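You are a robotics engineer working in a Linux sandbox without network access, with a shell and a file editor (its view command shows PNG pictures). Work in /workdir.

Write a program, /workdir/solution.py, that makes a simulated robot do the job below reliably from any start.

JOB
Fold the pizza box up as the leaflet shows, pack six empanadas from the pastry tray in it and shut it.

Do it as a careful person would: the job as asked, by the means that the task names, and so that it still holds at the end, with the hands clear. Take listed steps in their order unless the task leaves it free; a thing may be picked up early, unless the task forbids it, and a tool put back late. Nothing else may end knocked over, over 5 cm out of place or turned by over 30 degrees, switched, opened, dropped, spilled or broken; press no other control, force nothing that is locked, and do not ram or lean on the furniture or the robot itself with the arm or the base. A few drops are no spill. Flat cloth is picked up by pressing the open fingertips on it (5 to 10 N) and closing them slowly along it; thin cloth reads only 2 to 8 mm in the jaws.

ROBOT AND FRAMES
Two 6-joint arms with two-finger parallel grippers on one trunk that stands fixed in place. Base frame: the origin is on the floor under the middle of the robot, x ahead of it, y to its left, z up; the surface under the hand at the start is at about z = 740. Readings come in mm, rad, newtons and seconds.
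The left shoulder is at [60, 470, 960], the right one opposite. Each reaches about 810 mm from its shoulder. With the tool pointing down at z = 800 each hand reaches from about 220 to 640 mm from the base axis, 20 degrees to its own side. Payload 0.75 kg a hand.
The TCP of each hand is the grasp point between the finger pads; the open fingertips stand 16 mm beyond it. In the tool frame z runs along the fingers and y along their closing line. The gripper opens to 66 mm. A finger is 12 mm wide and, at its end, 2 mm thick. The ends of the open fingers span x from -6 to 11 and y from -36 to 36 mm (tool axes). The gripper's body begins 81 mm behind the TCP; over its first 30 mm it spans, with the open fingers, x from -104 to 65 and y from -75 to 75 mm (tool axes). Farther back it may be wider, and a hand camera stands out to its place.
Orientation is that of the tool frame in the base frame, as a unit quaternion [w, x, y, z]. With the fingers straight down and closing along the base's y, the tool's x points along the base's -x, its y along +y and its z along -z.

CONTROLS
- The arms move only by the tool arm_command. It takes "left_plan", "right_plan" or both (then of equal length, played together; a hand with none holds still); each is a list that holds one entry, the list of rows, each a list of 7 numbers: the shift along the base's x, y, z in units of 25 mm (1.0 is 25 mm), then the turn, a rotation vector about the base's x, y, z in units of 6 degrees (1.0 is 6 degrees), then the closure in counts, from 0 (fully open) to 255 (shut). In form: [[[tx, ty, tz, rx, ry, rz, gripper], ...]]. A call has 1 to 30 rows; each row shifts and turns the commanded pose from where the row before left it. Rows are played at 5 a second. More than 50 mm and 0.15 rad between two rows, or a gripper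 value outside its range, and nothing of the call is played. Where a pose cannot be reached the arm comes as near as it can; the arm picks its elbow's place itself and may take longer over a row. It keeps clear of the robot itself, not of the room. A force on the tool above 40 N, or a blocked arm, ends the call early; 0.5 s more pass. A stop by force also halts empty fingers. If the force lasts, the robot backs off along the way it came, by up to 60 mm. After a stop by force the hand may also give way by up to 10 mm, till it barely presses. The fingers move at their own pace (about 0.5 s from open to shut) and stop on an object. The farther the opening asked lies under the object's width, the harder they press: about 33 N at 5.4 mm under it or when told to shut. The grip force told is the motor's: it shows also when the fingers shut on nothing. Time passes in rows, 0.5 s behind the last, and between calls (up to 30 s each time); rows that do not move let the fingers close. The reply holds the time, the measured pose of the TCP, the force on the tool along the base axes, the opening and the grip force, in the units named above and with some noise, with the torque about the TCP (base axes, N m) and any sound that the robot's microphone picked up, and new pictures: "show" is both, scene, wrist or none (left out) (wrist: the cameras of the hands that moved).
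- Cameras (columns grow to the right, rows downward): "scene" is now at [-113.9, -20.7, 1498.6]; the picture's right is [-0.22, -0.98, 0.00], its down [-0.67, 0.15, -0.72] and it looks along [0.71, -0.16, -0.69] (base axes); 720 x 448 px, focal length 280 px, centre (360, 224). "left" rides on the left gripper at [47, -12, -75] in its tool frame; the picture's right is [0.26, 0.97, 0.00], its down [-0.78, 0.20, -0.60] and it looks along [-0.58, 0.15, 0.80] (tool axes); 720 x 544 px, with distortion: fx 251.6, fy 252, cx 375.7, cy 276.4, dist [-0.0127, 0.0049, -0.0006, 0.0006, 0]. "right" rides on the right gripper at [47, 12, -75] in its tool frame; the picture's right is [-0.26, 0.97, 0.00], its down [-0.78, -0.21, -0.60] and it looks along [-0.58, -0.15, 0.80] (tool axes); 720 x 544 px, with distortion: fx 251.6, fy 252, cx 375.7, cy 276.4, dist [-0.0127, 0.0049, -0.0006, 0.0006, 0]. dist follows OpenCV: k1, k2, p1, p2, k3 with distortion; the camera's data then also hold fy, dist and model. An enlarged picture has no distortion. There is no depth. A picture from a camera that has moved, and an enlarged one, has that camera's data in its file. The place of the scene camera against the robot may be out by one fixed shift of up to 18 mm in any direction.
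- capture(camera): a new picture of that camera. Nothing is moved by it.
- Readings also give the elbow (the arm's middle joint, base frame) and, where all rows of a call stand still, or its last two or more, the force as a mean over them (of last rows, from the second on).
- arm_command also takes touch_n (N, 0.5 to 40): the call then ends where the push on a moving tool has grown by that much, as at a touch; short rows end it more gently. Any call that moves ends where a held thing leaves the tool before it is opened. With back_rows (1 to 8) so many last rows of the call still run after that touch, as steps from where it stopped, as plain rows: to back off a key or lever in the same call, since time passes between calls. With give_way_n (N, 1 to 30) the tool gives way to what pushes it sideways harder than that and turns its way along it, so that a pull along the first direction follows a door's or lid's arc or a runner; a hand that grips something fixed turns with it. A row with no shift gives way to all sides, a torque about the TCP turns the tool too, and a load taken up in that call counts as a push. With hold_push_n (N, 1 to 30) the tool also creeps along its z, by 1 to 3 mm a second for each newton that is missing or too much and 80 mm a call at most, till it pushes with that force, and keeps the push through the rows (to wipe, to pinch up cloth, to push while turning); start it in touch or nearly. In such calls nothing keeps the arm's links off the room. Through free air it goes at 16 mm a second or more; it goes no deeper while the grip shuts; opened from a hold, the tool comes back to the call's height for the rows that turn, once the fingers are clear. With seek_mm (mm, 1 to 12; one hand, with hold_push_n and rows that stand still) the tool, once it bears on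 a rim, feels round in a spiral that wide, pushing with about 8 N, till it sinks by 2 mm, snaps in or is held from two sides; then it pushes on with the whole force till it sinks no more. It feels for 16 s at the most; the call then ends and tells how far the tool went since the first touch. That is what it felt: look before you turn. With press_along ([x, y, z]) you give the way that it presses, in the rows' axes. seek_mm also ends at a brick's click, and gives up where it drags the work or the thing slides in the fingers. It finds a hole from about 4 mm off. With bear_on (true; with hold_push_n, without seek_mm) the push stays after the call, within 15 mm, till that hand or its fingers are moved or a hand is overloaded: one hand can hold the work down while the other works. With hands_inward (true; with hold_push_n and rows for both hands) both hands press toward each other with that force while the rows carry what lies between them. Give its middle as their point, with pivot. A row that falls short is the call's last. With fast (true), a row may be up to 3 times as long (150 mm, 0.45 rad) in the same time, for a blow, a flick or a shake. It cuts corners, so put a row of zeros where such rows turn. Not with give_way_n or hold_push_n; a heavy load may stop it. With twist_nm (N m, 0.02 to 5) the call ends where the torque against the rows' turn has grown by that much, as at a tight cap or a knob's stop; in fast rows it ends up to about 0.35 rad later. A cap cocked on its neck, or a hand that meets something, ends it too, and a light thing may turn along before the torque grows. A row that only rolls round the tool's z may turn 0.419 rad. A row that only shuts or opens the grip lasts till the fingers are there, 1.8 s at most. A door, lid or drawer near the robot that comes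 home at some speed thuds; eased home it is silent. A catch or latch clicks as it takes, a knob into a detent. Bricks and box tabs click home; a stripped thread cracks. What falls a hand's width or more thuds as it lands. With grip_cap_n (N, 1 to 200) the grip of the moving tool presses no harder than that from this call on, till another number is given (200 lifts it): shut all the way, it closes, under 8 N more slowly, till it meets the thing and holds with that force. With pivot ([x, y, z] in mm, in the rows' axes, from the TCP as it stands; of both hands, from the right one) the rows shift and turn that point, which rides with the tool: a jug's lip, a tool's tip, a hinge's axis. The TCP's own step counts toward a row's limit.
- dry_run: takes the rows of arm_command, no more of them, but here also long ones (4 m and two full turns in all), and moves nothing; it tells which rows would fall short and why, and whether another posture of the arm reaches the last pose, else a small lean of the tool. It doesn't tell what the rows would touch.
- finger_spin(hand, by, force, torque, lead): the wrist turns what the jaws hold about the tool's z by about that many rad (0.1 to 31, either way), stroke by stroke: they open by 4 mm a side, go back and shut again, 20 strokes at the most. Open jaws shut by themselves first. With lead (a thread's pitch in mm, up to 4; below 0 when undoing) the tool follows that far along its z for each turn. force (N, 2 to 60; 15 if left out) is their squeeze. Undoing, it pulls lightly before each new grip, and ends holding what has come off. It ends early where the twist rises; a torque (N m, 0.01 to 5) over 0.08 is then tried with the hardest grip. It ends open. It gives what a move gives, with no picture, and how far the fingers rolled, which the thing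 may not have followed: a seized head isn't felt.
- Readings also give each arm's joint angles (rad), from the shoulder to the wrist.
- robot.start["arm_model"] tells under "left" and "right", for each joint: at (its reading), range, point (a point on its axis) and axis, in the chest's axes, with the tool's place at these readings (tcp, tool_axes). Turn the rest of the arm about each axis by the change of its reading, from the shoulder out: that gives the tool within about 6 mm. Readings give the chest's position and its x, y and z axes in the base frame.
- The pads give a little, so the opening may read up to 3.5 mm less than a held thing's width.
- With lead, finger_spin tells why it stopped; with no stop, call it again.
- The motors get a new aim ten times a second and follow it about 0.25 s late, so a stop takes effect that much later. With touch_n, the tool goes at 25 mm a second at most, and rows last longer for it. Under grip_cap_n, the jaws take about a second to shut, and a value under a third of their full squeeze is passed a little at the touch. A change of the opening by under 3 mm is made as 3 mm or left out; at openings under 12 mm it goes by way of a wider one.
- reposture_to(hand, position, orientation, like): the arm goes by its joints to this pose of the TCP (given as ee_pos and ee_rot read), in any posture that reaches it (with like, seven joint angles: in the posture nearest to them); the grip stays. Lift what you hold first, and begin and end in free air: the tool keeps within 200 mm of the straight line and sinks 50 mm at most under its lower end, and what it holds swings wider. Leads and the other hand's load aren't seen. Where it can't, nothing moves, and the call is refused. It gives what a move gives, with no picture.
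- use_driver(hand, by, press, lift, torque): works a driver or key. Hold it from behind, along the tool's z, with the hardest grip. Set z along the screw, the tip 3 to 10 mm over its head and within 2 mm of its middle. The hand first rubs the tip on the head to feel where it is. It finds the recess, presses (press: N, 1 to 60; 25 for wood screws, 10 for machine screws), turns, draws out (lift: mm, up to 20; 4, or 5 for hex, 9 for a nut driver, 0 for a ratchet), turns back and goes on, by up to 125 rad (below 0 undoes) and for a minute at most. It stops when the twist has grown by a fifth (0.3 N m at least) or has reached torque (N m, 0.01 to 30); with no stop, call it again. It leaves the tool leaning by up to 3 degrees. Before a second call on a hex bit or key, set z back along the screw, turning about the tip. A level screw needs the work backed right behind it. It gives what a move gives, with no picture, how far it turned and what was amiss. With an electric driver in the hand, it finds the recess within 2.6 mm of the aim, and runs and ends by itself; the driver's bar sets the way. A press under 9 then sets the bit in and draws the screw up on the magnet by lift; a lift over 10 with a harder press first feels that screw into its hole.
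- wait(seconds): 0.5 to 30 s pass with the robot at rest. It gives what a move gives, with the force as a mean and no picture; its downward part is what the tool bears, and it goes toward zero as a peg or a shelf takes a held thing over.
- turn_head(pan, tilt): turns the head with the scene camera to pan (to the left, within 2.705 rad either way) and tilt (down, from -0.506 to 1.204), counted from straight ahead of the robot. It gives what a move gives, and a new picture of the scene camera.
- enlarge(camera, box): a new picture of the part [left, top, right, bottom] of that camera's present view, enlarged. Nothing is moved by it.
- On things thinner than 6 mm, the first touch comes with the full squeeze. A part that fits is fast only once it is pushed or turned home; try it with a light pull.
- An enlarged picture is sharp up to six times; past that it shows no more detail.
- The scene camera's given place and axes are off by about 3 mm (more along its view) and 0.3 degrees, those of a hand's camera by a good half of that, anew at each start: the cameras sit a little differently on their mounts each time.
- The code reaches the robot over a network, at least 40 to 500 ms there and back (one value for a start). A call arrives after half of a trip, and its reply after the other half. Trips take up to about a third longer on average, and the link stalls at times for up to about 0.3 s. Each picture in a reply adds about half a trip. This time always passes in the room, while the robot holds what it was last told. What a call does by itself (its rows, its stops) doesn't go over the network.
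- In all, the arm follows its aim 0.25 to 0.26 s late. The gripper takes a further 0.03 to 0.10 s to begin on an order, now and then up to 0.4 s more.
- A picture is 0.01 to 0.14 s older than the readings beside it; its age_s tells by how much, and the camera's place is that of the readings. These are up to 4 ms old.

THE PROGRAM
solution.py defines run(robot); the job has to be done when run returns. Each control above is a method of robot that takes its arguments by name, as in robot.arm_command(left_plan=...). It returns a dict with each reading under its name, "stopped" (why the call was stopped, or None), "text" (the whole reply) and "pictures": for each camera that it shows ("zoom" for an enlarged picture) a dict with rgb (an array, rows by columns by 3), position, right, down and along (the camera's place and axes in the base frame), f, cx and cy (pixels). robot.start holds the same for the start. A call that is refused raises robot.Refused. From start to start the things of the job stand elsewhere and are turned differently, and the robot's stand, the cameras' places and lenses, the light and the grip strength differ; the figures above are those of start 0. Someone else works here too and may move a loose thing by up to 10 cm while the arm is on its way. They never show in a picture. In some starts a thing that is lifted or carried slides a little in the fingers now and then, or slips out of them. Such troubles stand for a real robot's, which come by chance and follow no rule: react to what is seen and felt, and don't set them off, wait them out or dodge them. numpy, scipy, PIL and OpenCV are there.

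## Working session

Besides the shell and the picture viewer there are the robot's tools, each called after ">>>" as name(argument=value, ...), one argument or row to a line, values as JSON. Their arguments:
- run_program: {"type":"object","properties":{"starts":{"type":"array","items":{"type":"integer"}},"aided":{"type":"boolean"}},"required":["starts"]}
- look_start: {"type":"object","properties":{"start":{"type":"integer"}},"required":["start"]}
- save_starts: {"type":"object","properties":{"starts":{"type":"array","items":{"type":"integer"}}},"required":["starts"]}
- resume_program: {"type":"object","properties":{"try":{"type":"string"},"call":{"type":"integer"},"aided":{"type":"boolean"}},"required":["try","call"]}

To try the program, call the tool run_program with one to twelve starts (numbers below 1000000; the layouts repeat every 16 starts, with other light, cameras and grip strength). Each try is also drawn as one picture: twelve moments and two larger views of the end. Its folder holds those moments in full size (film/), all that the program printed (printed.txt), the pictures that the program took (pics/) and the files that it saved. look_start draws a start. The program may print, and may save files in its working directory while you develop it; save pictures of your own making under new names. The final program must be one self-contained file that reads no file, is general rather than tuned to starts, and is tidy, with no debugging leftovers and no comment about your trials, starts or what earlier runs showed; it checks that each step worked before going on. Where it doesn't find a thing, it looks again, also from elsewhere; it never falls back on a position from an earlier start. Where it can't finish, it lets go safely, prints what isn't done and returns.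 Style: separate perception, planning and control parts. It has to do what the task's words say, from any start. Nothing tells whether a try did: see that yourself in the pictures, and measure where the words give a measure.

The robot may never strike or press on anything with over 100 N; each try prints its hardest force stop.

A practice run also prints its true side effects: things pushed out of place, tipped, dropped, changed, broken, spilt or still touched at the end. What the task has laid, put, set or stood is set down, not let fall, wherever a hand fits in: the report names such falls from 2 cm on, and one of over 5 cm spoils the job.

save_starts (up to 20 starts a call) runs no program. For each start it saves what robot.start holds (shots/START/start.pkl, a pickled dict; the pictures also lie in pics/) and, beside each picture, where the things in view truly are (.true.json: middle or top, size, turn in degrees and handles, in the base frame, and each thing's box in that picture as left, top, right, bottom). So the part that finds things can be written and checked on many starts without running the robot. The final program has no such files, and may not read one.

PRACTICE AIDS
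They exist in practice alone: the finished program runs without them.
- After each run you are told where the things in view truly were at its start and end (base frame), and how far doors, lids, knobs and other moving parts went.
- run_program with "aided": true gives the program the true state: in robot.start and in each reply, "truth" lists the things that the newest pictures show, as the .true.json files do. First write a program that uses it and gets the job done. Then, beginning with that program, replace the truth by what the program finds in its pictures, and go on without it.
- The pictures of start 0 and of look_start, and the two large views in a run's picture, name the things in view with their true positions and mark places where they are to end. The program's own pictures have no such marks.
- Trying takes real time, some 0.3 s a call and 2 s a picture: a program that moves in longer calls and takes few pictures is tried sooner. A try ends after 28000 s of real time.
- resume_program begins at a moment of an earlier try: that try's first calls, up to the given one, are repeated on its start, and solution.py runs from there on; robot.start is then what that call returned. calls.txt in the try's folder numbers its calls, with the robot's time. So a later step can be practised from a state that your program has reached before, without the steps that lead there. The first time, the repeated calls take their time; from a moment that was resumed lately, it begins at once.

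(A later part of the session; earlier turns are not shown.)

```bash
cd /workdir; cat src/50_arm.py src/60_plan.py
```

```text
# =============================================================================
# Arm control
# =============================================================================

SIDES = {"left": -1, "right": 1}
OPEN, TIP = 66.0, 16.0
LINKS = np.array([[0, 0, 0], [0, 0, 0], [59.55, 0, 300], [0, 0, 300], [0, 0, 0], [0, 0, 199.7]])
ROLLS = (True, False, False, True, False, True)
LOWEST = np.array([-3.01, -1.77, 0.08, -3.01, 0.0, -3.01])
HIGHEST = np.array([3.01, 1.18, 3.06, 3.01, 2.15, 3.01])
FRICTION = np.radians([0.17, 0.3, 0.42, 0.16, 0.2, 0.2])     # by which the joints trail
LOADED_FRICTION = np.radians([0, 0.75, 0, 0, 0, 0])
SAG = np.radians([0, 1.15, 0.35, 0.35, 0.25, 0])
STIFFNESS = np.array([180.0, 205, 230, 70, 120, 30])          # N m / rad

Pose = namedtuple("Pose", "point axes gap wrench", defaults=(np.zeros(6),))
Shot = namedtuple("Shot", "view joints place axes")     # with the camera's place on the hand


def tip_pose(tip, axes, gap, force=(0, 0, 0), finger=0, asked=None):
    """The pose that has a fingertip (finger +1 or -1; 0: between them) push at a point."""
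    lever = axes @ [0, finger * gap / 2, TIP]
    return Pose(tip - lever, axes, gap if asked is None else asked,
                np.r_[force, np.cross(lever, force) / 1000])


def shifted(pose, shift, gap=None):
    return Pose(pose.point + shift, pose.axes, pose.gap if gap is None else gap)


def shoulder(hand):
    return np.array([60.0, -470.0 * SIDES[hand], 960.0])


def forward(hand, joints):
    """TCP, tool axes, Jacobian and the share of the arm's weight that each joint bears."""
    point, axes, places, spins = shoulder(hand), np.eye(3), [], []
    for angle, link, roll in zip(np.degrees(joints), LINKS, ROLLS):
        point = point + axes @ link
        places.append(point)
        spins.append(SIDES[hand] * axes[:, 2] if roll else axes[:, 1])
        axes = axes @ (rz(SIDES[hand] * angle) if roll else ry(angle))
    places, spins = np.array(places), np.array(spins)
    weight = np.zeros(6)
    for centre, count, mass in (((places[1] + places[2]) / 2, 2, 0.8),
                                ((places[2] + places[3]) / 2, 3, 0.6),
                                (places[3], 3, 0.4), (places[3] + 100 * axes[:, 2], 6, 0.8)):
        lever = centre - places[:count]
        weight[:count] += mass * (spins[:count, 1] * lever[:, 0] - spins[:count, 0] * lever[:, 1])
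    jacobian = np.vstack([np.cross(spins, point - places).T, spins.T])
    return point, axes, jacobian, weight / [1, 700, 450, 60, 60, 30]


def inverse(hand, point, axes):
    """The joint angles that bring the TCP to a pose with elbow up and wrist bent down, or None."""
    wrist = point - LINKS[5, 2] * axes[:, 2] - shoulder(hand)
    upper, lower, offset = norm(LINKS[2]), LINKS[3, 2], np.arctan2(LINKS[2, 0], LINKS[2, 2])
    cosine = (wrist @ wrist - upper ** 2 - lower ** 2) / (2 * upper * lower)
    if abs(cosine) > 1:
        return None
    bend, heading = np.arccos(cosine), np.arctan2(wrist[1], wrist[0])
    pitch = (np.arctan2(norm(wrist[:2]), wrist[2])
             - np.arctan2(lower * np.sin(bend), upper + lower * np.cos(bend)))
    rest = (rz(np.degrees(heading)) @ ry(np.degrees(pitch + bend))).T @ axes
    side = SIDES[hand]
    joints = np.array([side * heading, pitch - offset, bend + offset,
                       side * np.arctan2(rest[1, 2], rest[0, 2]),
                       np.arccos(np.clip(rest[2, 2], -1, 1)),
                       side * np.arctan2(rest[2, 1], -rest[2, 0])])
    return joints if (joints > LOWEST).all() and (joints < HIGHEST).all() else None


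class Calibration:
    """What a hand's readings are out by, as learnt from the places that its camera saw from."""

    SPREAD = np.r_[np.radians([1, 1, 1, 3, 3, 3]),              # zero points of the joints
                   np.radians([0.1, 0.3, 1, 0.3, 0.3, 0.1]),    # their give under the arm's weight
                   12, 12, 4,                                   # place of the shoulder
                   1.5, 1.5, 2.5]                               # place of the camera on the hand

    def __init__(self, hand):
        self.hand, self.samples = hand, []
        self.values, self.nearby = np.zeros(len(self.SPREAD)), np.zeros(3)

    @property
    def base(self):
        return self.values[12:15]

    @property
    def mount(self):
        return self.values[15:]

    def offsets(self, weight):
        return self.values[:6] + self.values[6:12] * weight

    def true(self, joints):
        point, axes, _, _ = forward(self.hand, joints + self.offsets(forward(self.hand, joints)[3]))
        return point + self.base + self.nearby, axes

    def solve(self, pose):
        """The readings at which the hand truly has a pose, or None."""
        joints = inverse(self.hand, pose.point - self.base - self.nearby, pose.axes)
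        return None if joints is None else joints - self.offsets(forward(self.hand, joints)[3])

    def camera(self, shot):
        """A hand's picture, with its camera where it truly was as far as is known."""
        point, axes = self.true(shot.joints)
        view = copy.copy(shot.view)
        view.position, view.axes = point + axes @ (self.mount + shot.place), axes @ shot.axes
        return view

    def learn(self, sightings):
        """Takes in pairs of a hand's picture and the view that it turned out to be."""
        for shot, seen in sightings:
            axes = seen.axes @ shot.axes.T
            self.samples.append((shot.joints, forward(self.hand, shot.joints)[3],
                                 seen.position - axes @ shot.place, axes))
        scale, miss = np.array([1, 1, 1, 200, 200, 200]) / 0.7, np.zeros(6)
        for width in (60, 25, 10, 6, 4):
            normal, right = np.diag(self.SPREAD ** -2), -self.values / self.SPREAD ** 2
            for joints, weight, point, axes in self.samples[:7] + self.samples[7:][-25:]:
                tcp, tool, jacobian, _ = forward(self.hand, joints + self.offsets(weight))
                miss = np.r_[point - tcp - self.base - tool @ self.mount, rotvec(axes @ tool.T)]
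                slope = scale[:, None] * np.c_[jacobian, jacobian * weight, np.eye(6, 3),
                                               np.eye(6, 3) @ tool]
                trust = 1 / (1 + (norm(scale * miss) / width) ** 2)
                normal += trust * slope.T @ slope
                right += trust * slope.T @ (scale * miss)
            self.values = self.values + np.linalg.solve(normal, right)
        self.nearby = 0.7 * np.clip(miss[:3], -3, 3) * (len(sightings) == 1)

    def shift(self, shift):
        self.values[12:15] += shift
        self.samples = [(q, weight, point + shift, axes) for q, weight, point, axes in self.samples]


class Link:
    """The robot, with its newest readings and the number of clicks that it has heard."""

    def __init__(self, robot):
        self.robot, self.readings, self.clicks = robot, robot.start, 0

    def call(self, name, **arguments):
        reply = getattr(self.robot, name)(**arguments)
        if "right_ee_pos" in reply:
            self.readings = reply
        self.clicks += sum(line.count("click") for line in reply["text"].splitlines()
                           if "heard" in line)
        return reply

    def wait(self, seconds):
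        self.call("wait", seconds=seconds)


class Arm:
    """Moves a soft arm to true poses, allowing for its sag, its friction and the push asked for."""

    def __init__(self, link, hand):
        self.link, self.hand, self.model = link, hand, Calibration(hand)
        self.heading = np.zeros(6)
        self.restart(OPEN)
        self.command = forward(hand, self.joints - SAG * forward(hand, self.joints)[3])[:2]

    def restart(self, gap):
        """Takes up from the measured pose, as the robot does after a stop."""
        self.command, self.joints = self.read_pose(), self.read_joints()
        self.goal = Pose(*self.model.true(self.joints), gap)
        self.bias, self.load = (np.zeros(3), np.eye(3)), np.zeros(6)

    def read(self, name):
        return np.array(self.link.readings[f"{self.hand}_{name}"], float)

    def read_pose(self):
        return self.read("ee_pos"), Rotation.from_quat(np.roll(self.read("ee_rot"), -1)).as_matrix()

    def read_joints(self):
        joints = np.delete(self.read("joint angles"), 2)
        point, _, jacobian, _ = forward(self.hand, joints)
        slope = jacobian[:3]
        return joints + np.linalg.solve(slope.T @ slope + 1e4 * np.eye(6),
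                                        slope.T @ (self.read("ee_pos") - point))

    @property
    def gap(self):
        return float(self.read("finger_gap"))

    @property
    def pose(self):
        return Pose(*self.model.true(self.read_joints()), self.gap)

    def fingertip(self, finger=0):
        point, axes, gap, _ = self.pose
        return point + axes @ [0, finger * gap / 2, TIP]

    def shoot(self):
        view = View(self.link.call("capture", camera=self.hand)["pictures"][self.hand])
        point, axes = self.read_pose()
        return Shot(view, self.read_joints(), (view.position - point) @ axes, axes.T @ view.axes)

    def view(self):
        return self.model.camera(self.shoot())

    def learn(self, sightings):
        self.model.learn(sightings)
        self.goal = Pose(*self.model.true(self.joints), *self.goal[2:])

    def solve(self, pose):
        joints = self.model.solve(pose)
        if joints is None:
            raise Blocked(f"the {self.hand} hand cannot reach {pose.point.round()}")
        return joints

    def rows(self, joints, gap, wrench, pace):
        """Rows that take the command on to where the joints come to rest at these readings."""
        _, _, jacobian, weight = forward(self.hand, joints)
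        load = jacobian.T @ (wrench / [1000, 1000, 1000, 1, 1, 1]) / STIFFNESS
        change = joints + load - self.joints - self.load
        self.heading = np.clip(self.heading + change / np.radians(0.08), -1, 1)
        self.joints, self.load = joints, load
        lag = FRICTION + LOADED_FRICTION * abs(weight - load * STIFFNESS / 7.3)
        point, axes, _, _ = forward(self.hand, joints + lag * self.heading - SAG * weight + load)
        point, axes = point - self.bias[0], axes @ self.bias[1].T
        shift, turn = point - self.command[0], np.degrees(rotvec(axes @ self.command[1].T))
        self.command = point, axes
        count = int(max(norm(shift) / 48, norm(turn) / 8.4) / pace) + 1
        closure = np.clip(255 * (1 - gap / OPEN), 0, 255)
        return [np.r_[shift / 25 / count, turn / 6 / count, closure].round(5).tolist()] * count

    def play(self, steps, hold, options):
        """Plays (joints, pose) steps. Gives how many were made and why it stopped, if it did."""
        rows, made = [], []
        for i, (joints, pose) in enumerate(steps):
            rows += self.rows(joints, pose.gap, pose.wrench, 3 if options.get("fast") else 1)
            made += [i] * (len(rows) - len(made))
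            self.goal = pose
        rows += [[0.0] * 6 + rows[-1][6:]] * hold
        made += [len(steps) - 1] * hold
        for first in range(0, len(rows), 30):
            reply = self.link.call("arm_command", **options,
                                   **{f"{self.hand}_plan": [rows[first:first + 30]]})
            stop = reply["stopped"] or "".join(re.findall("out of reach.*", reply["text"]))
            if stop:
                row = re.search(r"row (\d+)", stop)
                index = made[min(first + int(row[1]) - 1 if row else first, len(made) - 1)]
                self.restart(steps[index][1].gap)
                return index, stop
        return len(steps), None

    def line(self, poses, step, turn):
        """Steps along straight lines through the poses."""
        steps, start = [], self.goal
        for pose in poses:
            shift, spin = pose.point - start.point, rotvec(pose.axes @ start.axes.T)
            wrench = pose.wrench - start.wrench
            count = max(1, norm(shift) / step, np.degrees(norm(spin)) / turn, norm(wrench[:3]) / 8)
            for t in np.linspace(0, 1, int(np.ceil(count)) + 1)[1:]:
                between = Pose(start.point + t * shift, rotation(t * spin) @ start.axes,
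                               start.gap + t * (pose.gap - start.gap), start.wrench + t * wrench)
                steps.append((self.solve(between), between))
            start = pose
        return steps

    def attempt(self, *poses, step=25, turn=6, hold=1, **options):
        """Goes through the poses until anything stops the hand. Tells whether it came through."""
        return self.play(self.line(poses, step, turn), hold, options)[1] is None

    def follow(self, steps, hold, options):
        """Plays steps, going on where a thing has left the grip or a pose is just out of reach."""
        for _ in range(5):
            made, stop = self.play(steps, hold, options)
            if stop is None:
                return
            if "out of reach" in stop and norm(steps[made][1].point - self.goal.point) < 12:
                made += 1
            elif "held thing" not in stop:
                break
            steps = steps[made:]
            if not steps:
                return
        raise Blocked(f"the {self.hand} hand was stopped")

    def push(self, *poses, step=25, turn=6, hold=1, **options):
        """Goes through the poses in touch with the work, whether or not it stays in the grip."""
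        self.follow(self.line(poses, step, turn), hold, options)

    def move(self, *poses, **options):
        """Goes through the poses in free air, and notes what the arm then is off by."""
        self.push(*poses, **options)
        self.note_bias()

    def note_bias(self):
        point, axes, _, _ = forward(self.hand, self.read_joints())
        wanted_point, wanted_axes, _, _ = forward(self.hand, self.joints)
        self.nudge(wanted_point - point, wanted_axes.T @ axes)

    def nudge(self, shift, turn=np.eye(3)):
        self.bias = (self.bias[0] - shift, turn @ self.bias[1])

    def travel(self, pose, hold=1):
        """Goes to a pose by the joints, through free air, and no lower than the way's ends."""
        start, end = self.joints, self.solve(pose)
        floor = min(self.goal.point[2], pose.point[2])
        count = int(max(abs(end - start) @ [18, 18, 14, 3, 5, 0], abs(end - start).sum() * 5,
                        abs(end - start).max() * 8)) + 1
        steps = []
        for t in np.linspace(0, 1, count + 1)[1:]:
            joints = start + t * (end - start)
            slope = forward(self.hand, joints)[2][:3, :3]
            lack = max(0, floor - self.model.true(joints)[0][2])
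            joints[:3] += np.linalg.solve(slope.T @ slope + 900 * np.eye(3), slope[2] * lack)
            steps.append((joints, Pose(*self.model.true(joints), pose.gap)))
        self.follow(steps, hold, {})
        self.note_bias()

    def rise(self, height, gap=None):
        """Goes straight up till the TCP is at least this high over the table."""
< truncated lines 317-330 >
...ox frame, and turns.
VIEWPOINTS = {
    "right": [((-60, -120, 240), 5, 5, 0), ((-30, -100, 115), 10, -10, 100),
              ((-80, -120, 110), 30, 20, 35), ((-30, 95, 120), 0, 30, 10),
              ((40, 60, 120), -30, -20, -35), ((20, -20, 130), 25, -20, -80),
              ((60, -190, 125), 15, 0, -85)],
    "left": [((-40, 250, 145), -20, 10, -40), ((-80, 170, 125), -25, 0, -50),
             ((-5, 295, 235), -55, -15, -100), ((10, 155, 140), -40, -15, -120),
             ((0, 230, 150), -50, 20, -125), ((-10, 225, 220), -15, -25, -200),
             ((-30, 265, 130), -15, -20, -180)]}


def viewpoints(hand, box):
    origin = np.array([np.clip(box["x"], 370, 440), box["y"], TABLE])
    return [Pose(origin + place, rx(a) @ ry(b) @ rz(c) @ DOWN, OPEN)
            for place, a, b, c in VIEWPOINTS[hand]]


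def stands(room, tray):
    """Where the box should stand for each part of the work: in reach, clear of leaflet and tray."""
    edge = float(tray[:, 1].min())
    return {"far side": (min(420, room - 202), min(-340, edge - 245)),
            "near side": (min(445, room - 134), min(-340, edge - 245)),
            "far ears": (min(410, room - 206), min(-370, edge - 245)),
            "wall top": (392, min(-305, edge - 245)),
            "front wall": (400, min(-262, edge - 188)),
            "lid": (min(425, room - 138), -335),
            "packing": (405, min(-215, edge - 138))}


def drift(before, after):
    """How far the front or the lid of the box lies from where it lay."""
    return max(norm(after.at(0, y, 0) - before.at(0, y, 0)) for y in (110, -290))


def plan_drag(box, stand, reach, turn):
    """The spot of the card for a fingertip to drag next, and the box as it should then stand;
    None if it stands within reach of its place and is turned by less than turn."""
    away = norm(box.origin[:2] - stand)
    if abs(box["yaw"]) > turn and away < 60 + 10 * abs(box["yaw"]):
        side = -1 if box.at(-98, -345, 0)[0] > 315 else 1
        turned = box.changed({"yaw": box["yaw"] - np.clip(1.6 * box["yaw"], -16, 16)})
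        x, y, _ = turned.origin + box.at(0, 60, 0) - turned.at(0, 60, 0)
        return (98 * side, -345), turned.changed({"x": x, "y": y})
    if away > reach:
        x, y = box.origin[:2] + (stand - box.origin[:2]) * (1.05 + 3 / away)
        return (0, -75), box.changed({"x": x, "y": y})
    return None


def drag_pose(box, spot, height, push=0):
    return tip_pose(box.at(*spot, CARD + height), ry(6) @ rz(90) @ DOWN, 0, -push * UP)


class Hinge:
    """Hand poses in the upright plane across a crease: x runs inward from it, and z up."""

    def __init__(self, box, x, y, heading, finger, tilt=0):
        self.origin, self.axes = box.at(x, y, 0), box.axes @ rz(heading)
        self.tilted, self.finger = box.axes @ ry(tilt) @ rz(heading), finger

    def pose(self, x, z, roll, gap, force=(0, 0), asked=None, outer=False):
        """Has the inner (or outer) fingertip at x, z, with the hand leaning inward by roll."""
        axes = self.tilted @ ry(roll) @ rz(-90 * self.finger) @ DOWN
        return tip_pose(self.origin + self.axes @ [x, 0, z], axes, gap,
                        self.axes @ [force[0], 0, force[1]],
                        -self.finger if outer else self.finger, asked)

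    def local(self, point):
        return ((point - self.origin) @ self.axes)[[0, 2]]


# A crease that is folded by strokes: where the hand works on it, the panel's length, which finger
# is the inner one, the angle to rest at, the angle to fold to, and for how long it is held there.
Crease = namedtuple("Crease", "panel x y heading length finger goal aim hold inset")
FAR_SIDE = Crease("far side", SIDE_X, 60, 180, SIDE, 1, 82, 145, 15, 42)
NEAR_SIDE = Crease("near side", -SIDE_X, 45, 0, SIDE, -1, 82, 145, 15, 42)
WALL_TOP = Crease("wall top", 0, TOP_Y, -90, TOP + INNER, -1, 43, 90, 4, 42)
FAR_WING = Crease("far wing", WING_X, -330, 180, WING, -1, 90, 158, 12, 46)
NEAR_WING = Crease("near wing", -WING_X, -330, 0, WING, 1, 90, 158, 12, 46)
LID_FLAP = Crease("flap", 0, FLAP_Y, 90, FLAP, 1, 52, 104, 8, 46)


class Stroke:
    """One finger holds the card down inside a crease and the other bears on the panel's edge;
    the hand then rolls about the first fingertip, which lifts the edge, and the jaws fold it over.
    """

    PUSH, ROLL = 21.0, 45

    def __init__(self, box, crease, aim):
        self.hinge = Hinge(box, crease.x, crease.y, crease.heading, crease.finger)
        self.length, self.aim, self.level = crease.length, aim, CARD + 1.5
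        self.angle = float(np.clip(box[crease.panel], 0, 88))
        self.roll = -2.8 if self.angle < 8 else -1.0
        self.inset = min(crease.inset, 62 - self.span(0, self.angle, self.roll))
        slack = 4 if self.angle < 30 else 6
        self.gap = min(OPEN, self.span(self.inset, self.angle, self.roll) + slack)

    def span(self, inset, angle, roll):
        """The opening at which the outer finger meets the panel's edge."""
        return (inset * cos(roll) + self.length * cos(angle - roll)
                + CARD / 2 * (sin(angle - roll) - sin(roll)))

    def lifted(self, roll):
        """The panel's angle after the hand has rolled this far with the edge stuck to the pad."""
        rise = self.length * sin(self.angle - self.roll) + self.inset * (sin(roll) - sin(self.roll))
        return roll + np.degrees(np.arcsin(min(rise / self.length, 0.985)))

    def above(self, height, roll=None, gap=None, push=0):
        return self.hinge.pose(self.inset, self.level + height, self.roll if roll is None else roll,
                               self.gap if gap is None else gap, (0, -push))

    def hover(self):
        return self.above(HOVER, 0, OPEN)

    def folding(self, angle, roll, squeeze):
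        """Holds the panel at an angle, asking for an opening that is too small by squeeze."""
        if angle - roll <= 90:
            gap = self.span(self.inset, angle, roll)
            return self.hinge.pose(self.inset, self.level, roll, gap, (0, -self.PUSH),
                                   max(0, gap - squeeze))
        lever = self.inset * sin(roll) / sin(angle - roll)
        gap = self.inset * cos(roll) + lever * cos(angle - roll) + 0.5
        push = self.PUSH * np.interp(angle, [135, 160], [1, 0.6])
        inner = self.hinge.pose(self.inset, self.level, roll, gap, (0, -push), max(0, gap - squeeze))
        outer = self.hinge.pose(0, 0, roll, gap, (0, 250 / lever * cos(angle)), outer=True)
        return inner._replace(wrench=inner.wrench + outer.wrench)

    def grip(self):
        return self.folding(self.angle, self.roll, 6 if self.angle < 50 else 2)

    def fold(self):
        """The poses of the fold, and the angle and roll at its end."""
        last = self.ROLL
        while last > 20 and self.lifted(last) > self.aim:
            last -= 1
        rolls = np.linspace(self.roll, last, 13)[1:]
        firm = 12 if self.angle < 30 else 8
        angles = np.array([self.lifted(roll) for roll in rolls])
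        if angles[-1] - last > 52:
            angles += (min(self.aim, last + 90) - angles[-1]) * np.linspace(0, 1, 12) ** 3
        squeezes = np.where(angles - rolls < 65, np.interp(rolls, [18, 45], [firm, 4]), 3)
        poses = [self.folding(*values) for values in zip(angles, rolls, squeezes)]
        end = angles[-1]
        if last + 89 <= end < self.aim and self.inset > 28:
            poses += [self.folding(angle, last, 3) for angle in np.linspace(end, self.aim, 4)[1:]]
            end = self.aim
        return poses, end, last

    def release(self, end, last):
        roll = last - (20 if end < 100 else 35)
        angle = max(end - 25, 0) if end < 50 else 0.55 * end
        gap = min(OPEN, self.span(self.inset, angle, roll) + 10)
        return [self.folding(min(end, last + 90), last, 2), self.folding(angle, roll, 0),
                self.above(0, roll, gap, 0.6 * self.PUSH), self.above(0, roll, gap),
                self.above(8, roll, gap), self.above(8, min(roll, 10), min(OPEN, gap + 8))]


def ear_pose(box, ear, angle, height, gap, push=0):
    """The fingers astride an ear that is turned in by this angle."""
    side, end = 1 if "far" in ear else -1, 1 if "front" in ear else -1
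    axes = box.axes @ ry(side * (90 - box[PANELS[ear].parent])) @ rz(side * end * angle)
    tip = box.at(side * SIDE_X, end * EAR_Y, CARD / 2) + axes @ [0, 34 * end, height]
    return tip_pose(tip, axes @ rz(-90 * side * end) @ DOWN, gap, -push * UP)


def front_hinge(box, along, finger=-1, tilt=0):
    return Hinge(box, along, WALL_Y, -90, finger, tilt)


def left_hinge(box):
    return front_hinge(box, -64, 1, -13)


def right_hinge(box):
    return front_hinge(box, 70, -1, 8)


def strip_pose(box, wall, top, inner, push=0, reach=31, clear=0):
    """The left hand's outer finger against the outside of wall top and inner wall."""
    total = wall + top + inner
    root = np.array([0, CARD / 2]) + WALL * swing(wall) + TOP * swing(wall + top)
    if total > 54:
        spot = root + (reach - TOP) * swing(total) + (CARD / 2 + clear) * swing(total - 90)
    else:
        edge = root + INNER * swing(total) + CARD / 2 * swing(total - 90)
        spot = edge - (TOP + INNER - reach) * swing(54) + clear * swing(-36)
    return left_hinge(box).pose(
        *spot, np.interp(total, [60, 140, 180], [-36, -40, -45]),
        np.interp(total, [130, 165], [OPEN, 8]), push * swing(total + 90), outer=True)


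def side_wall_pose(box, gap, back=0, push=0):
    """The left hand astride the near side wall, to hold the box down."""
    axes = box.axes @ rx(-33) @ rz(-90) @ DOWN
    return tip_pose(box.at(-SIDE_X, 50, 30) - back * axes[:, 2], axes, gap, -push * UP)


def wing_pose(box, angle, gap, back=0):
    """The right hand astride the near wing, with lid and back wall raised by this angle."""
    axes = box.axes @ rx(-0.42 * angle) @ ry(7) @ rz(90) @ DOWN
    spot = box.at(0, -WALL_Y, CARD / 2) + box.axes @ rx(-angle) @ [3 - WING_X, -WALL - 150, 24]
    return Pose(spot - (8 + back) * axes[:, 2], axes, gap)


def on_lid(wall, lid, reach):
    """The point (Y, z) of the lid that lies this far from its crease."""
    return np.array([-WALL_Y, CARD / 2]) + WALL * swing(wall) + reach * swing(wall + lid)


def behind_pose(box, spot, lean=45, push=0):
    """The shut right hand, coming from behind the box, with its tip at a point (Y, z)."""
    return tip_pose(box.at(0, *spot), box.axes @ rx(lean) @ rz(90) @ DOWN, 0, -push * UP)


def lid_pose(box, wall, lid, reach, push=0, clear=0):
    """The right hand's tip on the outside of the lid."""
    spot = on_lid(wall, lid, reach) + (2 + clear) * swing(wall + lid - 90)
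    return behind_pose(box, spot, np.interp(wall + lid, [60, 150], [45, 30]), push)


AJAR = 68


def tuck_pose(box, flap, depth=28, clear=0, push=0):
    """The shut left hand's slanted side against the flap's edge, with the lid ajar."""
    y, z = on_lid(90, AJAR, LID) + FLAP * swing(90 + AJAR + flap)
    tip = box.at(-40, y + 3.5 + clear - depth * np.tan(np.radians(10)), z - depth)
    return tip_pose(tip, box.axes @ rx(-30) @ DOWN, 0, box.axes @ [0, -push, 0])


SLOTS = [(x, y) for y in (-60, -2, 56) for x in (52, -52)]
BODY = np.array(list(itertools.product((-104, 65), (-75, 75), (-81, -111))), float)
TIPS = np.array(list(itertools.product((-6, 11), (-31, 31), (TIP,))), float)
CARRY, OVER_WALL = 44.0, 62.0


def grip_pose(empanada, spin, lean, tilt):
    """The fingers astride an empanada, their tips just clear of what it lies on."""
    axes = rz(empanada.yaw + spin) @ ry(lean) @ rx(tilt) @ DOWN
    height = empanada.floor + 3.5 - 0.06 * abs(tilt) - (TIPS @ axes[2]).min()
    point = np.array([*empanada.centre, height])
    return Pose(point - np.array([*axes[:2, 2], 0]) * (height - empanada.floor - 12) / -axes[2, 2],
                axes, OPEN - abs(tilt) / 2)


def allowed(arm, pose, height, room):
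    """The joints for a pose if the arm has it to spare and the hand's body is clear, else None."""
    body = pose.point + BODY @ pose.axes.T
    if body[:, 2].min() < TABLE + height or (body[:, 0] > room + 0.45 * (body[:, 2] - TABLE)).any():
        return None
    joints = arm.model.solve(pose)
    if joints is None or joints[2] < 0.68 or joints[4] < 0.2 or abs(joints[[3, 5]]).max() > 2.8:
        return None
    point, axes, _, _ = forward(arm.hand, joints)
    away, aside = np.degrees(np.arcsin([-axes[0, 2], abs(axes[1, 2])]))
    plate = np.interp(away, [-30, 0, 8, 24], [300, 255, 231, 215]) + aside * (0.4 if away > 0 else 0)
    return joints if point[0] + 8 * axes[0, 2] > plate else None


def plan_carry(arm, source, target, height, room):
    """The easiest pair of grip poses, with its cost, for taking an empanada to a place; or None."""
    best = None
    for lean, tilt in itertools.product(range(-36, 37, 4), range(-18, 19, 6)):
        effort = abs(lean) + 3.5 * abs(tilt)
        if best and effort > best[0]:
            continue
        ends = [[(pose, joints) for pose in (grip_pose(thing, spin, lean, tilt) for spin in (0, 180))
                 if (joints := allowed(arm, pose, floor, room)) is not None]
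                for thing, floor in ((source, 42), (target, height))]
        for (pick, a), (place, b) in itertools.product(*ends):
            cost = effort + 5 * abs(a - b).sum() + 3 * (abs(a[5]) + abs(b[5]))
            if np.degrees(norm(rotvec(pick.axes @ place.axes.T))) < 150 > np.degrees(abs(a[5] - b[5])):
                best = min(best or (np.inf,), (cost, pick, place), key=lambda plan: plan[0])
    return best


def carry_path(box, pick, place):
    """From pick to over place, low down except where the way crosses one of the box's walls."""
    spin, way = rotvec(place.axes @ pick.axes.T), place.point - pick.point
    poses = [shifted(pick, CARRY * UP, 0)]
    for t in np.linspace(0, 1, int(norm(way) / 25) + 2)[1:]:
        x, y, _ = box.local(pick.point + t * way)
        outside = max(abs(x) - SIDE_X, abs(y) - WALL_Y)
        lift = np.interp(abs(outside), [65, 90], [OVER_WALL, CARRY])
        poses.append(Pose(pick.point + t * way + lift * UP, rotation(t * spin) @ pick.axes, 0))
    return poses


def free_spots(tray, others):
    """Places on the tray with room for an empanada and the fingers, nearest the right arm first."""
    spots = []
    for side in (tray[1] - tray[0], tray[2] - tray[1]):
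        yaw = float(np.degrees(np.arctan2(side[1], side[0])))
        axes = rz(yaw)[:2, :2]
        low, high = (tray @ axes).min(axis=0) + [60, 48], (tray @ axes).max(axis=0) - [60, 48]
        for spot in itertools.product(*np.linspace(low, high, 9).T):
            centre = axes @ spot
            if not any(cv2.rotatedRectangleIntersection((tuple(centre), (108, 88), yaw),
                                                        (tuple(e.centre), (95, 47), e.yaw))[0]
                       for e in others):
                spots.append(Empanada(centre, yaw))
    return sorted(spots, key=lambda spot: norm(spot.centre - shoulder("right")[:2]))
```

```bash
cd /workdir; sed -n 312,320p src/50_arm.py; sed -n 1,14p src/60_plan.py; cat src/70_job.py
```

```text
        self.follow(steps, hold, {})
        self.note_bias()

    def rise(self, height, gap=None):
        """Goes straight up till the TCP is at least this high over the table."""
        lift = max(0, TABLE + height - self.goal.point[2])
        self.move(shifted(self.goal, lift * UP, gap), grip_cap_n=200)


# =============================================================================
# Planning
# =============================================================================

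HOVER = 75.0
PARKED = {"left": Pose(np.array([270.0, 560, 990]), rz(-90) @ DOWN, OPEN),
          "right": Pose(np.array([280.0, -720, 1000]), DOWN, OPEN)}
WAITING = Pose(np.array([360.0, -330, 1010]), DOWN, OPEN)

# Hand poses for learning what an arm's readings are out by: place in the box frame, and turns.
VIEWPOINTS = {
    "right": [((-60, -120, 240), 5, 5, 0), ((-30, -100, 115), 10, -10, 100),
              ((-80, -120, 110), 30, 20, 35), ((-30, 95, 120), 0, 30, 10),
              ((40, 60, 120), -30, -20, -35), ((20, -20, 130), 25, -20, -80),
# =============================================================================
# Job
# =============================================================================

EARS = ("near front ear", "near back ear", "far back ear", "far front ear")
LOCKED = dict.fromkeys(("far side", "near side", "far front ear", "near front ear",
                        "front wall", "wall top", "inner wall"), 90.0)


def about(angle, reach, step=3.0):
    return angle + np.arange(-reach, reach + 0.1, step)


class Job:
    """The steps of the work. Each looks, acts, and looks again to see whether it is done."""

    def __init__(self, robot):
        self.link = Link(robot)
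        self.left, self.right = Arm(self.link, "left"), Arm(self.link, "right")
        self.camera = SceneCamera(self.link)
        self.box = self.tray = self.room = None

    def steps(self):
        return [("finding the box, the tray and the leaflet", self.survey),
                ("folding the side walls up", self.fold_sides),
                ("turning the ears in", self.fold_ears),
                ("folding the front wall up and over", self.fold_front),
                ("locking the tabs", self.lock_tabs),
                ("folding the wings and the flap", self.fold_lid),
                ("raising the back wall", self.raise_back),
                ("packing six empanadas", self.pack),
                ("shutting the lid", self.shut)]

    # ---- looking ------------------------------------------------------------

    def look(self, arm=None, *folds):
        """Brings the box model up to date; the hand's camera, if used, also corrects its arm."""
        for attempt in range(3):
            if attempt:
                self.park()
                arm = None
            scene = self.camera.enlarge(np.vstack(self.box.outlines()), 45 + 60 * attempt)
            shot = arm and arm.shoot()
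            wrist = arm and arm.model.camera(shot)
            box, seen = track(self.box, scene, wrist, folds)
            if agreement(box, scene) > 0.45:
                if arm and agreement(box, seen) > 0.5 and norm(seen.position - wrist.position) < 8:
                    arm.learn([(shot, seen)])
                moved, self.box = drift(self.box, box), box
                return moved
        raise Failure("the box cannot be made out")

    def calibrate(self, arm):
        """Learns what an arm's readings are out by from its camera's views of the box."""
        shots = []
        for _ in range(2):
            for pose in viewpoints(arm.hand, self.box):
                if arm.model.solve(pose) is not None:
                    arm.travel(pose, hold=2)
                    shot = arm.shoot()
                    self.look()
                    shots.append((shot, self.box))
            for doubt in (6, 3, 1.5):
                views = [(shot, box, align(box, arm.model.camera(shot), doubt)) for shot, box in shots]
                arm.model.samples = []
                arm.learn([(shot, seen) for shot, box, seen in views if agreement(box, seen) > 0.6])
            if len(arm.model.samples) >= 5:
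                return
        raise Failure(f"the {arm.hand} hand's camera does not make out the box")

    def look_at_tray(self):
        for attempt in range(3):
            if attempt:
                self.park()
            tray = find_tray(self.camera.enlarge(TRAY_SIDE, 100 * attempt))
            if tray is not None:
                self.tray = tray
                return
        raise Failure("the tray with the empanadas cannot be made out")

    def survey(self):
        self.park()
        for pan, tilt in ((-0.2, 0.85), (-0.45, 0.95), (0.05, 0.75)):
            view = self.camera.turn(pan, tilt)
            self.box = self.camera.calibrate(slide(Box(420.0, -300.0, 0.0), view, 300, 180)[0])
            if agreement(self.box, self.camera.show(self.box)) > 0.6:
                break
            self.camera.error[:] = 0
        else:
            raise Failure("the flat box cannot be made out")
        self.calibrate(self.right)
        shift = np.r_[-self.right.model.base[:2], 0]
        self.right.model.shift(shift)
        self.camera.error[:3] += shift
        self.park()
        self.look()
        self.room = find_room(self.camera.enlarge(FAR_SIDE_OF_TABLE, 0), self.box)
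        self.look_at_tray()

    # ---- moving about -------------------------------------------------------

    def park(self, *arms):
        for arm in arms or (self.left, self.right):
            if norm(arm.goal.point - PARKED[arm.hand].point) > 40:
                arm.rise(130)
                arm.travel(PARKED[arm.hand])

    def let_go(self):
        for arm in (self.right, self.left):
            with suppress(Failure, self.link.robot.Refused):
                if arm.goal.point[2] < TABLE + 130:
                    arm.attempt(shifted(arm.goal, 0, min(OPEN, arm.gap + 14)), hold=3)
                    arm.rise(130)

    def insist(self, attempt, tries, trouble):
        """Repeats an attempt till it tells that its aim is reached; backs off where it is blocked."""
        for count in range(tries):
            try:
                if attempt(count):
                    return
            except Blocked:
                self.let_go()
                self.look()
        raise Failure(trouble)

    def misplaced(self, stand, reach, turn):
        return plan_drag(self.box, stands(self.room, self.tray)[stand], reach, turn)

    def place(self, stand, reach=9, turn=3.0):
        """Drags the box with a fingertip till it stands square at its place for some work."""
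        arm = self.right

        def drag(count):
            ease = 1 + max(0, count - 3) / 5
            way = self.misplaced(stand, reach * ease, turn * ease)
            if way is None:
                return True
            box, (spot, goal) = self.box, way
            arm.travel(drag_pose(box, spot, 70))
            if self.look() < 10:
                arm.move(drag_pose(box, spot, 12))
                arm.push(drag_pose(box, spot, 1), drag_pose(box, spot, 0, 8), step=5, hold=0)
                arm.push(drag_pose(goal, spot, 0, 8), drag_pose(goal, spot, 1),
                         drag_pose(goal, spot, 70), step=10)
                self.box = box.changed({name: (box[name] + goal[name]) / 2 for name in PLACE})
                self.look()
            return False

        self.insist(drag, 14, "the box cannot be dragged into place")

    # ---- folding ------------------------------------------------------------

    def land(self, stroke):
        """Sets the inner fingertip on the card, feeling for its level and mending any miss."""
        arm, hinge = self.right, stroke.hinge
        arm.travel(stroke.above(HOVER))
        arm.move(stroke.above(14))
        for _ in range(3):
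            arm.push(stroke.above(3), stroke.above(-0.5), stroke.above(-0.5, push=9), step=4)
            x, stroke.level = hinge.local(arm.fingertip(hinge.finger))
            if abs(x - stroke.inset) < 2:
                return
            arm.nudge(0.8 * (stroke.inset - x) * hinge.axes[:, 0])
            arm.push(stroke.above(14), hold=0)

    def stroke(self, crease, aim, squeeze):
        """Makes one stroke, gripping lightly till the outer fingertip is off the table."""
        arm, stroke = self.right, Stroke(self.box, crease, aim)
        self.land(stroke)
        going = (arm.attempt(stroke.above(0, push=stroke.PUSH), stroke.grip(), hold=4, grip_cap_n=8)
                 and arm.attempt(stroke.fold()[0][0]))
        x, _ = stroke.hinge.local(arm.fingertip(crease.finger))
        stroke.inset = min(stroke.inset, x + 1.5)
        poses, end, roll = stroke.fold()
        if going and arm.attempt(poses[0], *poses, grip_cap_n=squeeze if stroke.angle < 30 else 12):
            self.link.wait(crease.hold if end >= aim - 1 else 1.5)
            with suppress(Blocked):
                arm.push(*stroke.release(end, roll), hold=0)
        arm.move(stroke.hover(), hold=2, grip_cap_n=200)
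        return end >= aim - 1

    def fold(self, crease, stand):
        """Strokes a panel up till it rests at its goal."""
        aim, complete, squeezes = crease.aim, False, itertools.cycle((17, 20, 15))

        def attempt(_):
            nonlocal aim, complete
            self.right.travel(Stroke(self.box, crease, aim).hover(), hold=2)
            self.look(self.right, {crease.panel: np.arange(-3, 126, 3.0)})
            angle = self.box[crease.panel]
            if angle >= crease.goal:
                return True
            if self.misplaced(stand, 26, 7):
                self.place(stand)
                return False
            if complete and angle > crease.goal - 10:
                aim = min(aim + 6, 168)
            complete = self.stroke(crease, aim, next(squeezes))
            return False

        self.place(stand)
        self.insist(attempt, 18, f"the {crease.panel} does not stay folded")

    def fold_sides(self):
        self.fold(FAR_SIDE, "far side")
        self.fold(NEAR_SIDE, "near side")

    def turn_ear(self, ear, count):
        arm, side = self.right, PANELS[ear].parent
        if self.misplaced(stand := "far ears" if "far" in ear else "near side", 24, 13):
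            self.place(stand)
        arm.travel(ear_pose(self.box, ear, self.box[ear], HOVER, 26), hold=2)
        self.look(arm, {side: about(self.box[side], 12)}, {ear: about(self.box[ear], 24)})
        box, angle, aim = self.box, self.box[ear], min(152 + 4 * count, 164)
        if angle >= 72:
            return True
        arm.move(ear_pose(box, ear, angle, 60, 26))
        arm.move(ear_pose(box, ear, angle, 22, 26))
        arm.push(ear_pose(box, ear, angle, 22, 0), hold=3, grip_cap_n=15)
        arm.push(*(ear_pose(box, ear, a, 22, 0, 4) for a in np.linspace(angle, aim, 16)), turn=8)
        self.link.wait(5)
        arm.push(*(ear_pose(box, ear, a, 22, 0) for a in np.linspace(aim, 0.6 * aim, 6)),
                 ear_pose(box, ear, 0.6 * aim, 22, 22), turn=8, grip_cap_n=200)
        arm.move(ear_pose(box, ear, 0.6 * aim, HOVER, 22), hold=2)
        self.look(arm, {ear: np.arange(-30, 121, 3.0)}, {side: about(box[side], 12)})
        return self.box[ear] >= 72

    def fold_ears(self):
        for ear in EARS:
            self.insist(partial(self.turn_ear, ear), 4, f"the {ear} does not stay in")

    def raise_front(self):
        """The right hand holds the base down while the left rolls the front wall up and over."""
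        left, right = self.left, self.right
        right.travel(right_hinge(self.box).pose(150, 80, 10, 0))
        wall, top = self.box["front wall"], self.box["wall top"]
        left.travel(left_hinge(self.box).pose(-110, 130, -25, OPEN, outer=True))
        left.move(strip_pose(self.box, wall, top, 0, reach=80, clear=8), hold=2)
        if self.look(left) > 12:
            raise Blocked("the box has moved")
        box = self.box
        holder = right_hinge(box)
        right.move(holder.pose(150, 16, 10, 0))
        right.push(holder.pose(150, 3, 10, 0), holder.pose(150, 3, 10, 0, (0, -16)), step=5)
        for reach, clear in ((80, 8), (50, 5), (33, 4)):
            left.move(strip_pose(box, wall, top, 0, reach=reach, clear=clear))
        for angles, push in (((0, top + 6), 0), ((6, 50), 2), ((15, 60), 5), ((28, 62), 5),
                             ((42, 62), 5), ((58, 62), 5), ((72, 62), 5)):
            if angles[0] > wall - 5:
                left.move(strip_pose(box, *angles, 0, push), step=8)
        for way in ((84, 62, 0, 5, 32), (92, 64, 0, 6, 34), (92, 78, 0, 7, 36), (91, 90, 0, 8, 37),
                    (91, 92, 15, 13, 37)):
            left.push(strip_pose(box, *way), step=8)
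        right.push(holder.pose(150, 3, 10, 0), holder.pose(150, 90, 10, 0), hold=0)

    def push_inner_wall(self):
        """The right hand takes over from the left, and squeezes the inner wall to the front wall."""
        left, right = self.left, self.right
        hinge = right_hinge(self.box)
        right.move(hinge.pose(41, 85, 0, 56))
        right.move(hinge.pose(41, 56, 0, 56))
        right.push(*(hinge.pose(x, z, 0, gap, (0, -push)) for x, z, gap, push in (
            (41, 42, 56, 4), (40, 36, 54, 10), (38, 30, 50, 12), (35, 24, 45, 10), (33, 22, 36, 7))),
            step=6)
        left.move(shifted(left.goal, [0, 0, 60]), shifted(left.goal, [0, 120, 110]))
        for x, z, gap, push in ((30, 15, 32, 9), (26, 11, 28, 11), (23, 9, 25, 11)):
            right.push(hinge.pose(x, z, 0, gap, (0, -push), gap - 3), step=6, hold=2)
        right.push(hinge.pose(22, 9, 0, 23, (0, -10), 0), hold=4)
        for roll in (-8, -16, -8, 0) * 3:
            gap = right.gap
            right.push(hinge.pose(gap * cos(roll) - 1.5, 8 - gap * sin(roll), roll, gap, (0, -6), 0),
                       hold=4)
            if roll == 0 and right.gap < 16:
                break
        right.push(shifted(right.goal, 0, 30), hold=2)
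        right.rise(95)

    def fold_front(self):
        def attempt(_):
            self.place("front wall")
            self.raise_front()
            self.push_inner_wall()
            self.box = self.box.changed(LOCKED)
            self.look(None, {"front wall": np.arange(30, 100, 3.0)})
            return self.box["front wall"] > 80

        self.look_at_tray()
        self.fold(WALL_TOP, "wall top")
        self.place("front wall")
        self.park(self.right)
        self.calibrate(self.left)
        self.link.clicks = 0
        self.insist(attempt, 3, "the front wall does not stay up")
        self.park(self.left)

    def lock_tabs(self):
        """Pinches the inner wall upright over its slots and presses it down till both tabs click."""
        arm = self.right

        def attempt(count):
            along = (0, 60, -60)[count % 3]
            arm.travel(front_hinge(self.box, along).pose(20, HOVER, 0, 30), hold=2)
            self.look(arm)
            hinge = front_hinge(self.box, along)
            for height in (HOVER, 18, 6):
                arm.move(hinge.pose(20, height, 0, 30))
            arm.push(hinge.pose(11, 6, 0, 12, (0, -2), 0), hold=6)
            arm.push(shifted(arm.goal, 0, 30), hold=2)
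            arm.rise(HOVER + TIP)
            self.look(arm)
            hinge = front_hinge(self.box, along)
            arm.move(hinge.pose(4, 70, 0, 0), hold=2)
            arm.move(hinge.pose(4, 60, 0, 0))
            for push in (8, 16, 23, 30):
                if self.link.clicks < 2:
                    arm.push(hinge.pose(4, 53, 0, 0, (0, -push)), hold=4)
            arm.push(hinge.pose(4, 53, 0, 0), hinge.pose(4, 90, 0, 0))
            return self.link.clicks >= 2

        self.insist(attempt, 5, "the tabs do not click home")
        self.box = self.box.changed(LOCKED)
        self.look()

    def fold_lid(self):
        for crease in (FAR_WING, NEAR_WING, LID_FLAP):
            self.fold(crease, "lid")

    def raise_back(self):
        """The left hand holds the box while the right lifts the lid by a wing to crease the back."""
        left, right = self.left, self.right

        def attempt(count):
            self.place("packing")
            right.travel(wing_pose(self.box, 0, 26, 80))
            left.travel(side_wall_pose(self.box, 36, 90), hold=2)
            if self.look(left) > 12:
                return False
            box, start, top = self.box, max(0.0, self.box["back wall"]), 72 + 6 * count
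            for back in (45, 0, 0):
                left.move(side_wall_pose(box, 36, back))
            left.push(side_wall_pose(box, 0), hold=5, grip_cap_n=25)
            left.push(side_wall_pose(box, 0, push=10))
            right.move(wing_pose(box, start, 26, 80), wing_pose(box, start, 26, 35))
            right.move(wing_pose(box, start, 26))
            right.push(wing_pose(box, start, 0), hold=5, grip_cap_n=8)
            right.push(*(wing_pose(box, angle, 0) for angle in np.linspace(start, top, 14)), step=12)
            self.link.wait(8)
            right.push(*(wing_pose(box, angle, 0) for angle in np.linspace(top, 26, 8)))
            right.push(wing_pose(box, 26, 26), hold=2, grip_cap_n=200)
            right.move(wing_pose(box, 26, 26, 70))
            left.push(side_wall_pose(box, 0), side_wall_pose(box, 30), hold=3, grip_cap_n=200)
            left.move(side_wall_pose(box, 30, 70))
            self.park(left)
            right.travel(WAITING)
            self.box = box.changed({"back wall": 18.0})
            self.look(None, {"back wall": np.arange(-2, 50, 1.0)}, {"lid": about(0, 3, 1)})
            return self.box["back wall"] + self.box["lid"] >= 12

        self.look_at_tray()
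        self.insist(attempt, 4, "the back wall does not stay raised")

    # ---- packing ------------------------------------------------------------

    def carry(self, arm, empanada, target, height):
        """Takes an empanada to a place, after a closer look at it. Tells whether it got there."""
        _, pick, place = plan_carry(arm, empanada, target, height, self.room)
        arm.travel(shifted(pick, 70 * UP), hold=2)
        found = [e for e in find_empanadas(arm.view(), empanada.centre, 120)
                 if norm(e.centre - empanada.centre) < 35]
        plan = found and plan_carry(arm, found[0]._replace(floor=empanada.floor), target, height,
                                    self.room)
        if not plan:
            return False
        _, pick, place = plan
        arm.travel(shifted(pick, 70 * UP))
        for lift in (38, 8, 0):
            arm.move(shifted(pick, lift * UP))
        if not self.grip(arm, pick) or not arm.attempt(*carry_path(self.box, pick, place)):
            arm.push(shifted(arm.goal, 0, 56), hold=2, grip_cap_n=200)
            arm.rise(95)
            return False
        arm.note_bias()
        for lift in (25, 8):
            arm.move(shifted(place, lift * UP, 0))
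        arm.push(shifted(place, 0.5 * UP, 0))
        arm.push(shifted(place, 0.5 * UP, 56), hold=2, grip_cap_n=200)
        arm.move(shifted(place, 85 * UP, 56))
        return True

    def grip(self, arm, pick):
        """Shuts the fingers too gently to dent pastry. Tells whether they hold an empanada."""
        arm.push(shifted(pick, 0, 0), hold=8, grip_cap_n=4)
        lift = 0
        for _ in range(6):
            gap = arm.gap
            arm.push(shifted(pick, lift * UP, 0))
            if abs(arm.gap - gap) < 0.5:
                if arm.gap < 51 or lift > 3:
                    break
                lift += 2
        return 25 < arm.gap < 54

    def pack_one(self, _):
        left, right = self.left, self.right
        self.park(left)
        right.travel(WAITING)
        self.look()
        box, view = self.box, self.camera.enlarge(np.vstack([TRAY_SIDE, self.box.outlines()[0]]), 0)
        free = [slot for slot in SLOTS
                if warm_share(view, box.at(*slot, 22), box.axes, (25, 10)) < 0.4]
        if not free:
            return True
        tray = find_tray(view)
        self.tray = self.tray if tray is None else tray
        loose = self.find_loose(view)
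        target = Empanada(box.at(*free[0], 0)[:2], box["yaw"], TABLE + CARD)
        for empanada in loose:
            if plan_carry(right, empanada, target, 60, self.room):
                self.carry(right, empanada, target, 60)
                return False
        for empanada, spot in itertools.product(loose, free_spots(self.tray, loose)[::3]):
            if plan_carry(left, empanada, spot, 42, self.room) and \
                    plan_carry(right, spot, target, 60, self.room):
                self.carry(left, empanada, spot, 42)
                return False
        raise Failure("no empanada is in reach")

    def find_loose(self, view):
        """The empanadas outside the box, nearest the right arm first."""
        middle = self.tray.mean(axis=0)
        for attempt in range(2):
            if attempt:
                self.left.travel(Pose(np.r_[np.maximum(middle, [300, 0]), TABLE + 190],
                                      rz(-90) @ DOWN, OPEN), hold=2)
                view = self.left.view()
                self.park(self.left)
            found = [e for e in find_empanadas(view, middle, 350)
                     if (abs(self.box.local(np.r_[e.centre, TABLE])[:2]) > [SIDE_X, WALL_Y]).any()]
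            on_tray = [e for e in found if cv2.pointPolygonTest(self.tray, tuple(e.centre), True) > -25]
            beside = [e._replace(floor=TABLE) for e in found if e.centre[1] < self.tray[:, 1].max()]
            if on_tray or beside:
                return sorted(on_tray or beside, key=lambda e: norm(e.centre - shoulder("right")[:2]))
        raise Failure("no more empanadas can be found")

    def pack(self):
        self.insist(self.pack_one, 26, "not all six empanadas are in the box")

    # ---- shutting -----------------------------------------------------------

    def bring_lid_over(self):
        """The right hand's tip gets behind the lid and swings it over till it is ajar."""
        arm, box = self.right, self.box
        wall, lid = box["back wall"], box["lid"]
        if wall + lid < 45:
            end = on_lid(wall, lid, LID)
            arm.travel(behind_pose(box, end + [-60, 108]))
            arm.move(behind_pose(box, end + [-42, 8]))
            arm.move(behind_pose(box, [end[0] + 15, max(end[1] - 47, 12)]))
            corners = [(wall - 10, lid), (30, 8), (60, 12), (90, 12), (90, 40), (90, AJAR)]
        else:
            arm.travel(shifted(lid_pose(box, wall, lid, 188, clear=40), 50 * UP))
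            arm.move(lid_pose(box, wall, lid, 188, clear=40), lid_pose(box, wall, lid, 188, clear=8))
            corners = [(wall, lid), (90, min(lid, AJAR)), (90, AJAR)]
        angles = np.vstack([np.linspace(a, b, 5)[1:] for a, b in zip(corners, corners[1:])])
        arm.push(*(lid_pose(box, *pair, 188) for pair in angles), step=15)
        arm.move(*(lid_pose(box, 90, AJAR, reach) for reach in (160, 130, 110)), step=10)
        self.box = box.changed({"back wall": 90.0, "lid": float(AJAR)})

    def tuck_and_press(self):
        """The left hand guides the flap inside the front wall while the right presses the lid home."""
        left, right = self.left, self.right
        left.travel(tuck_pose(self.box, self.box["flap"], -20, 45), hold=2)
        self.look(left, {"lid": about(AJAR, 8, 1)}, {"flap": about(self.box["flap"], 21)})
        box, flap = self.box, self.box["flap"]
        for clear in (25, 8, 2):
            left.move(tuck_pose(box, flap, clear=clear))
        for angle in (70, 80, 90, 100, 106):
            if angle > flap:
                left.push(tuck_pose(box, angle, push=min(5, (angle - 50) / 6)), step=4)
        for lid, push in ((72, 3), (76, 5), (80, 6), (83, 6)):
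            right.push(lid_pose(box, 90, lid, 110, push), step=4)
        left.move(shifted(left.goal, box.axes @ [0, 12, 4]), shifted(left.goal, box.axes @ [0, 70, 70]))
        right.push(lid_pose(box, 90, 90, 110, 5), lid_pose(box, 90, 90, 110, 9), step=5, hold=3)
        right.push(lid_pose(box, 90, 90, 110), lid_pose(box, 90, 80, 110), lid_pose(box, 90, 40, 110))

    def look_at_lid(self):
        self.park()
        self.link.wait(5)
        self.box = self.box.changed({"back wall": 90.0, "lid": 90.0})
        self.look(None, {"back wall": np.arange(14, 95, 4.0), "lid": np.arange(-4, 97, 2.0)})
        return self.box["back wall"] > 83 and self.box["back wall"] + self.box["lid"] > 175

    def shut(self):
        def attempt(_):
            with suppress(Blocked):
                self.bring_lid_over()
                self.tuck_and_press()
            self.let_go()
            return self.look_at_lid()

        self.insist(attempt, 4, "the lid does not stay shut")


def run(robot):
    job = Job(robot)
    steps = job.steps()
    for index, (_, step) in enumerate(steps):
        try:
            step()
        except (Failure, robot.Refused) as trouble:
            job.let_go()
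            print(f"Stopped, as {trouble}. Not done:", "; ".join(name for name, _ in steps[index:]))
            return
    print("The box is folded, holds six empanadas and is shut.")
```

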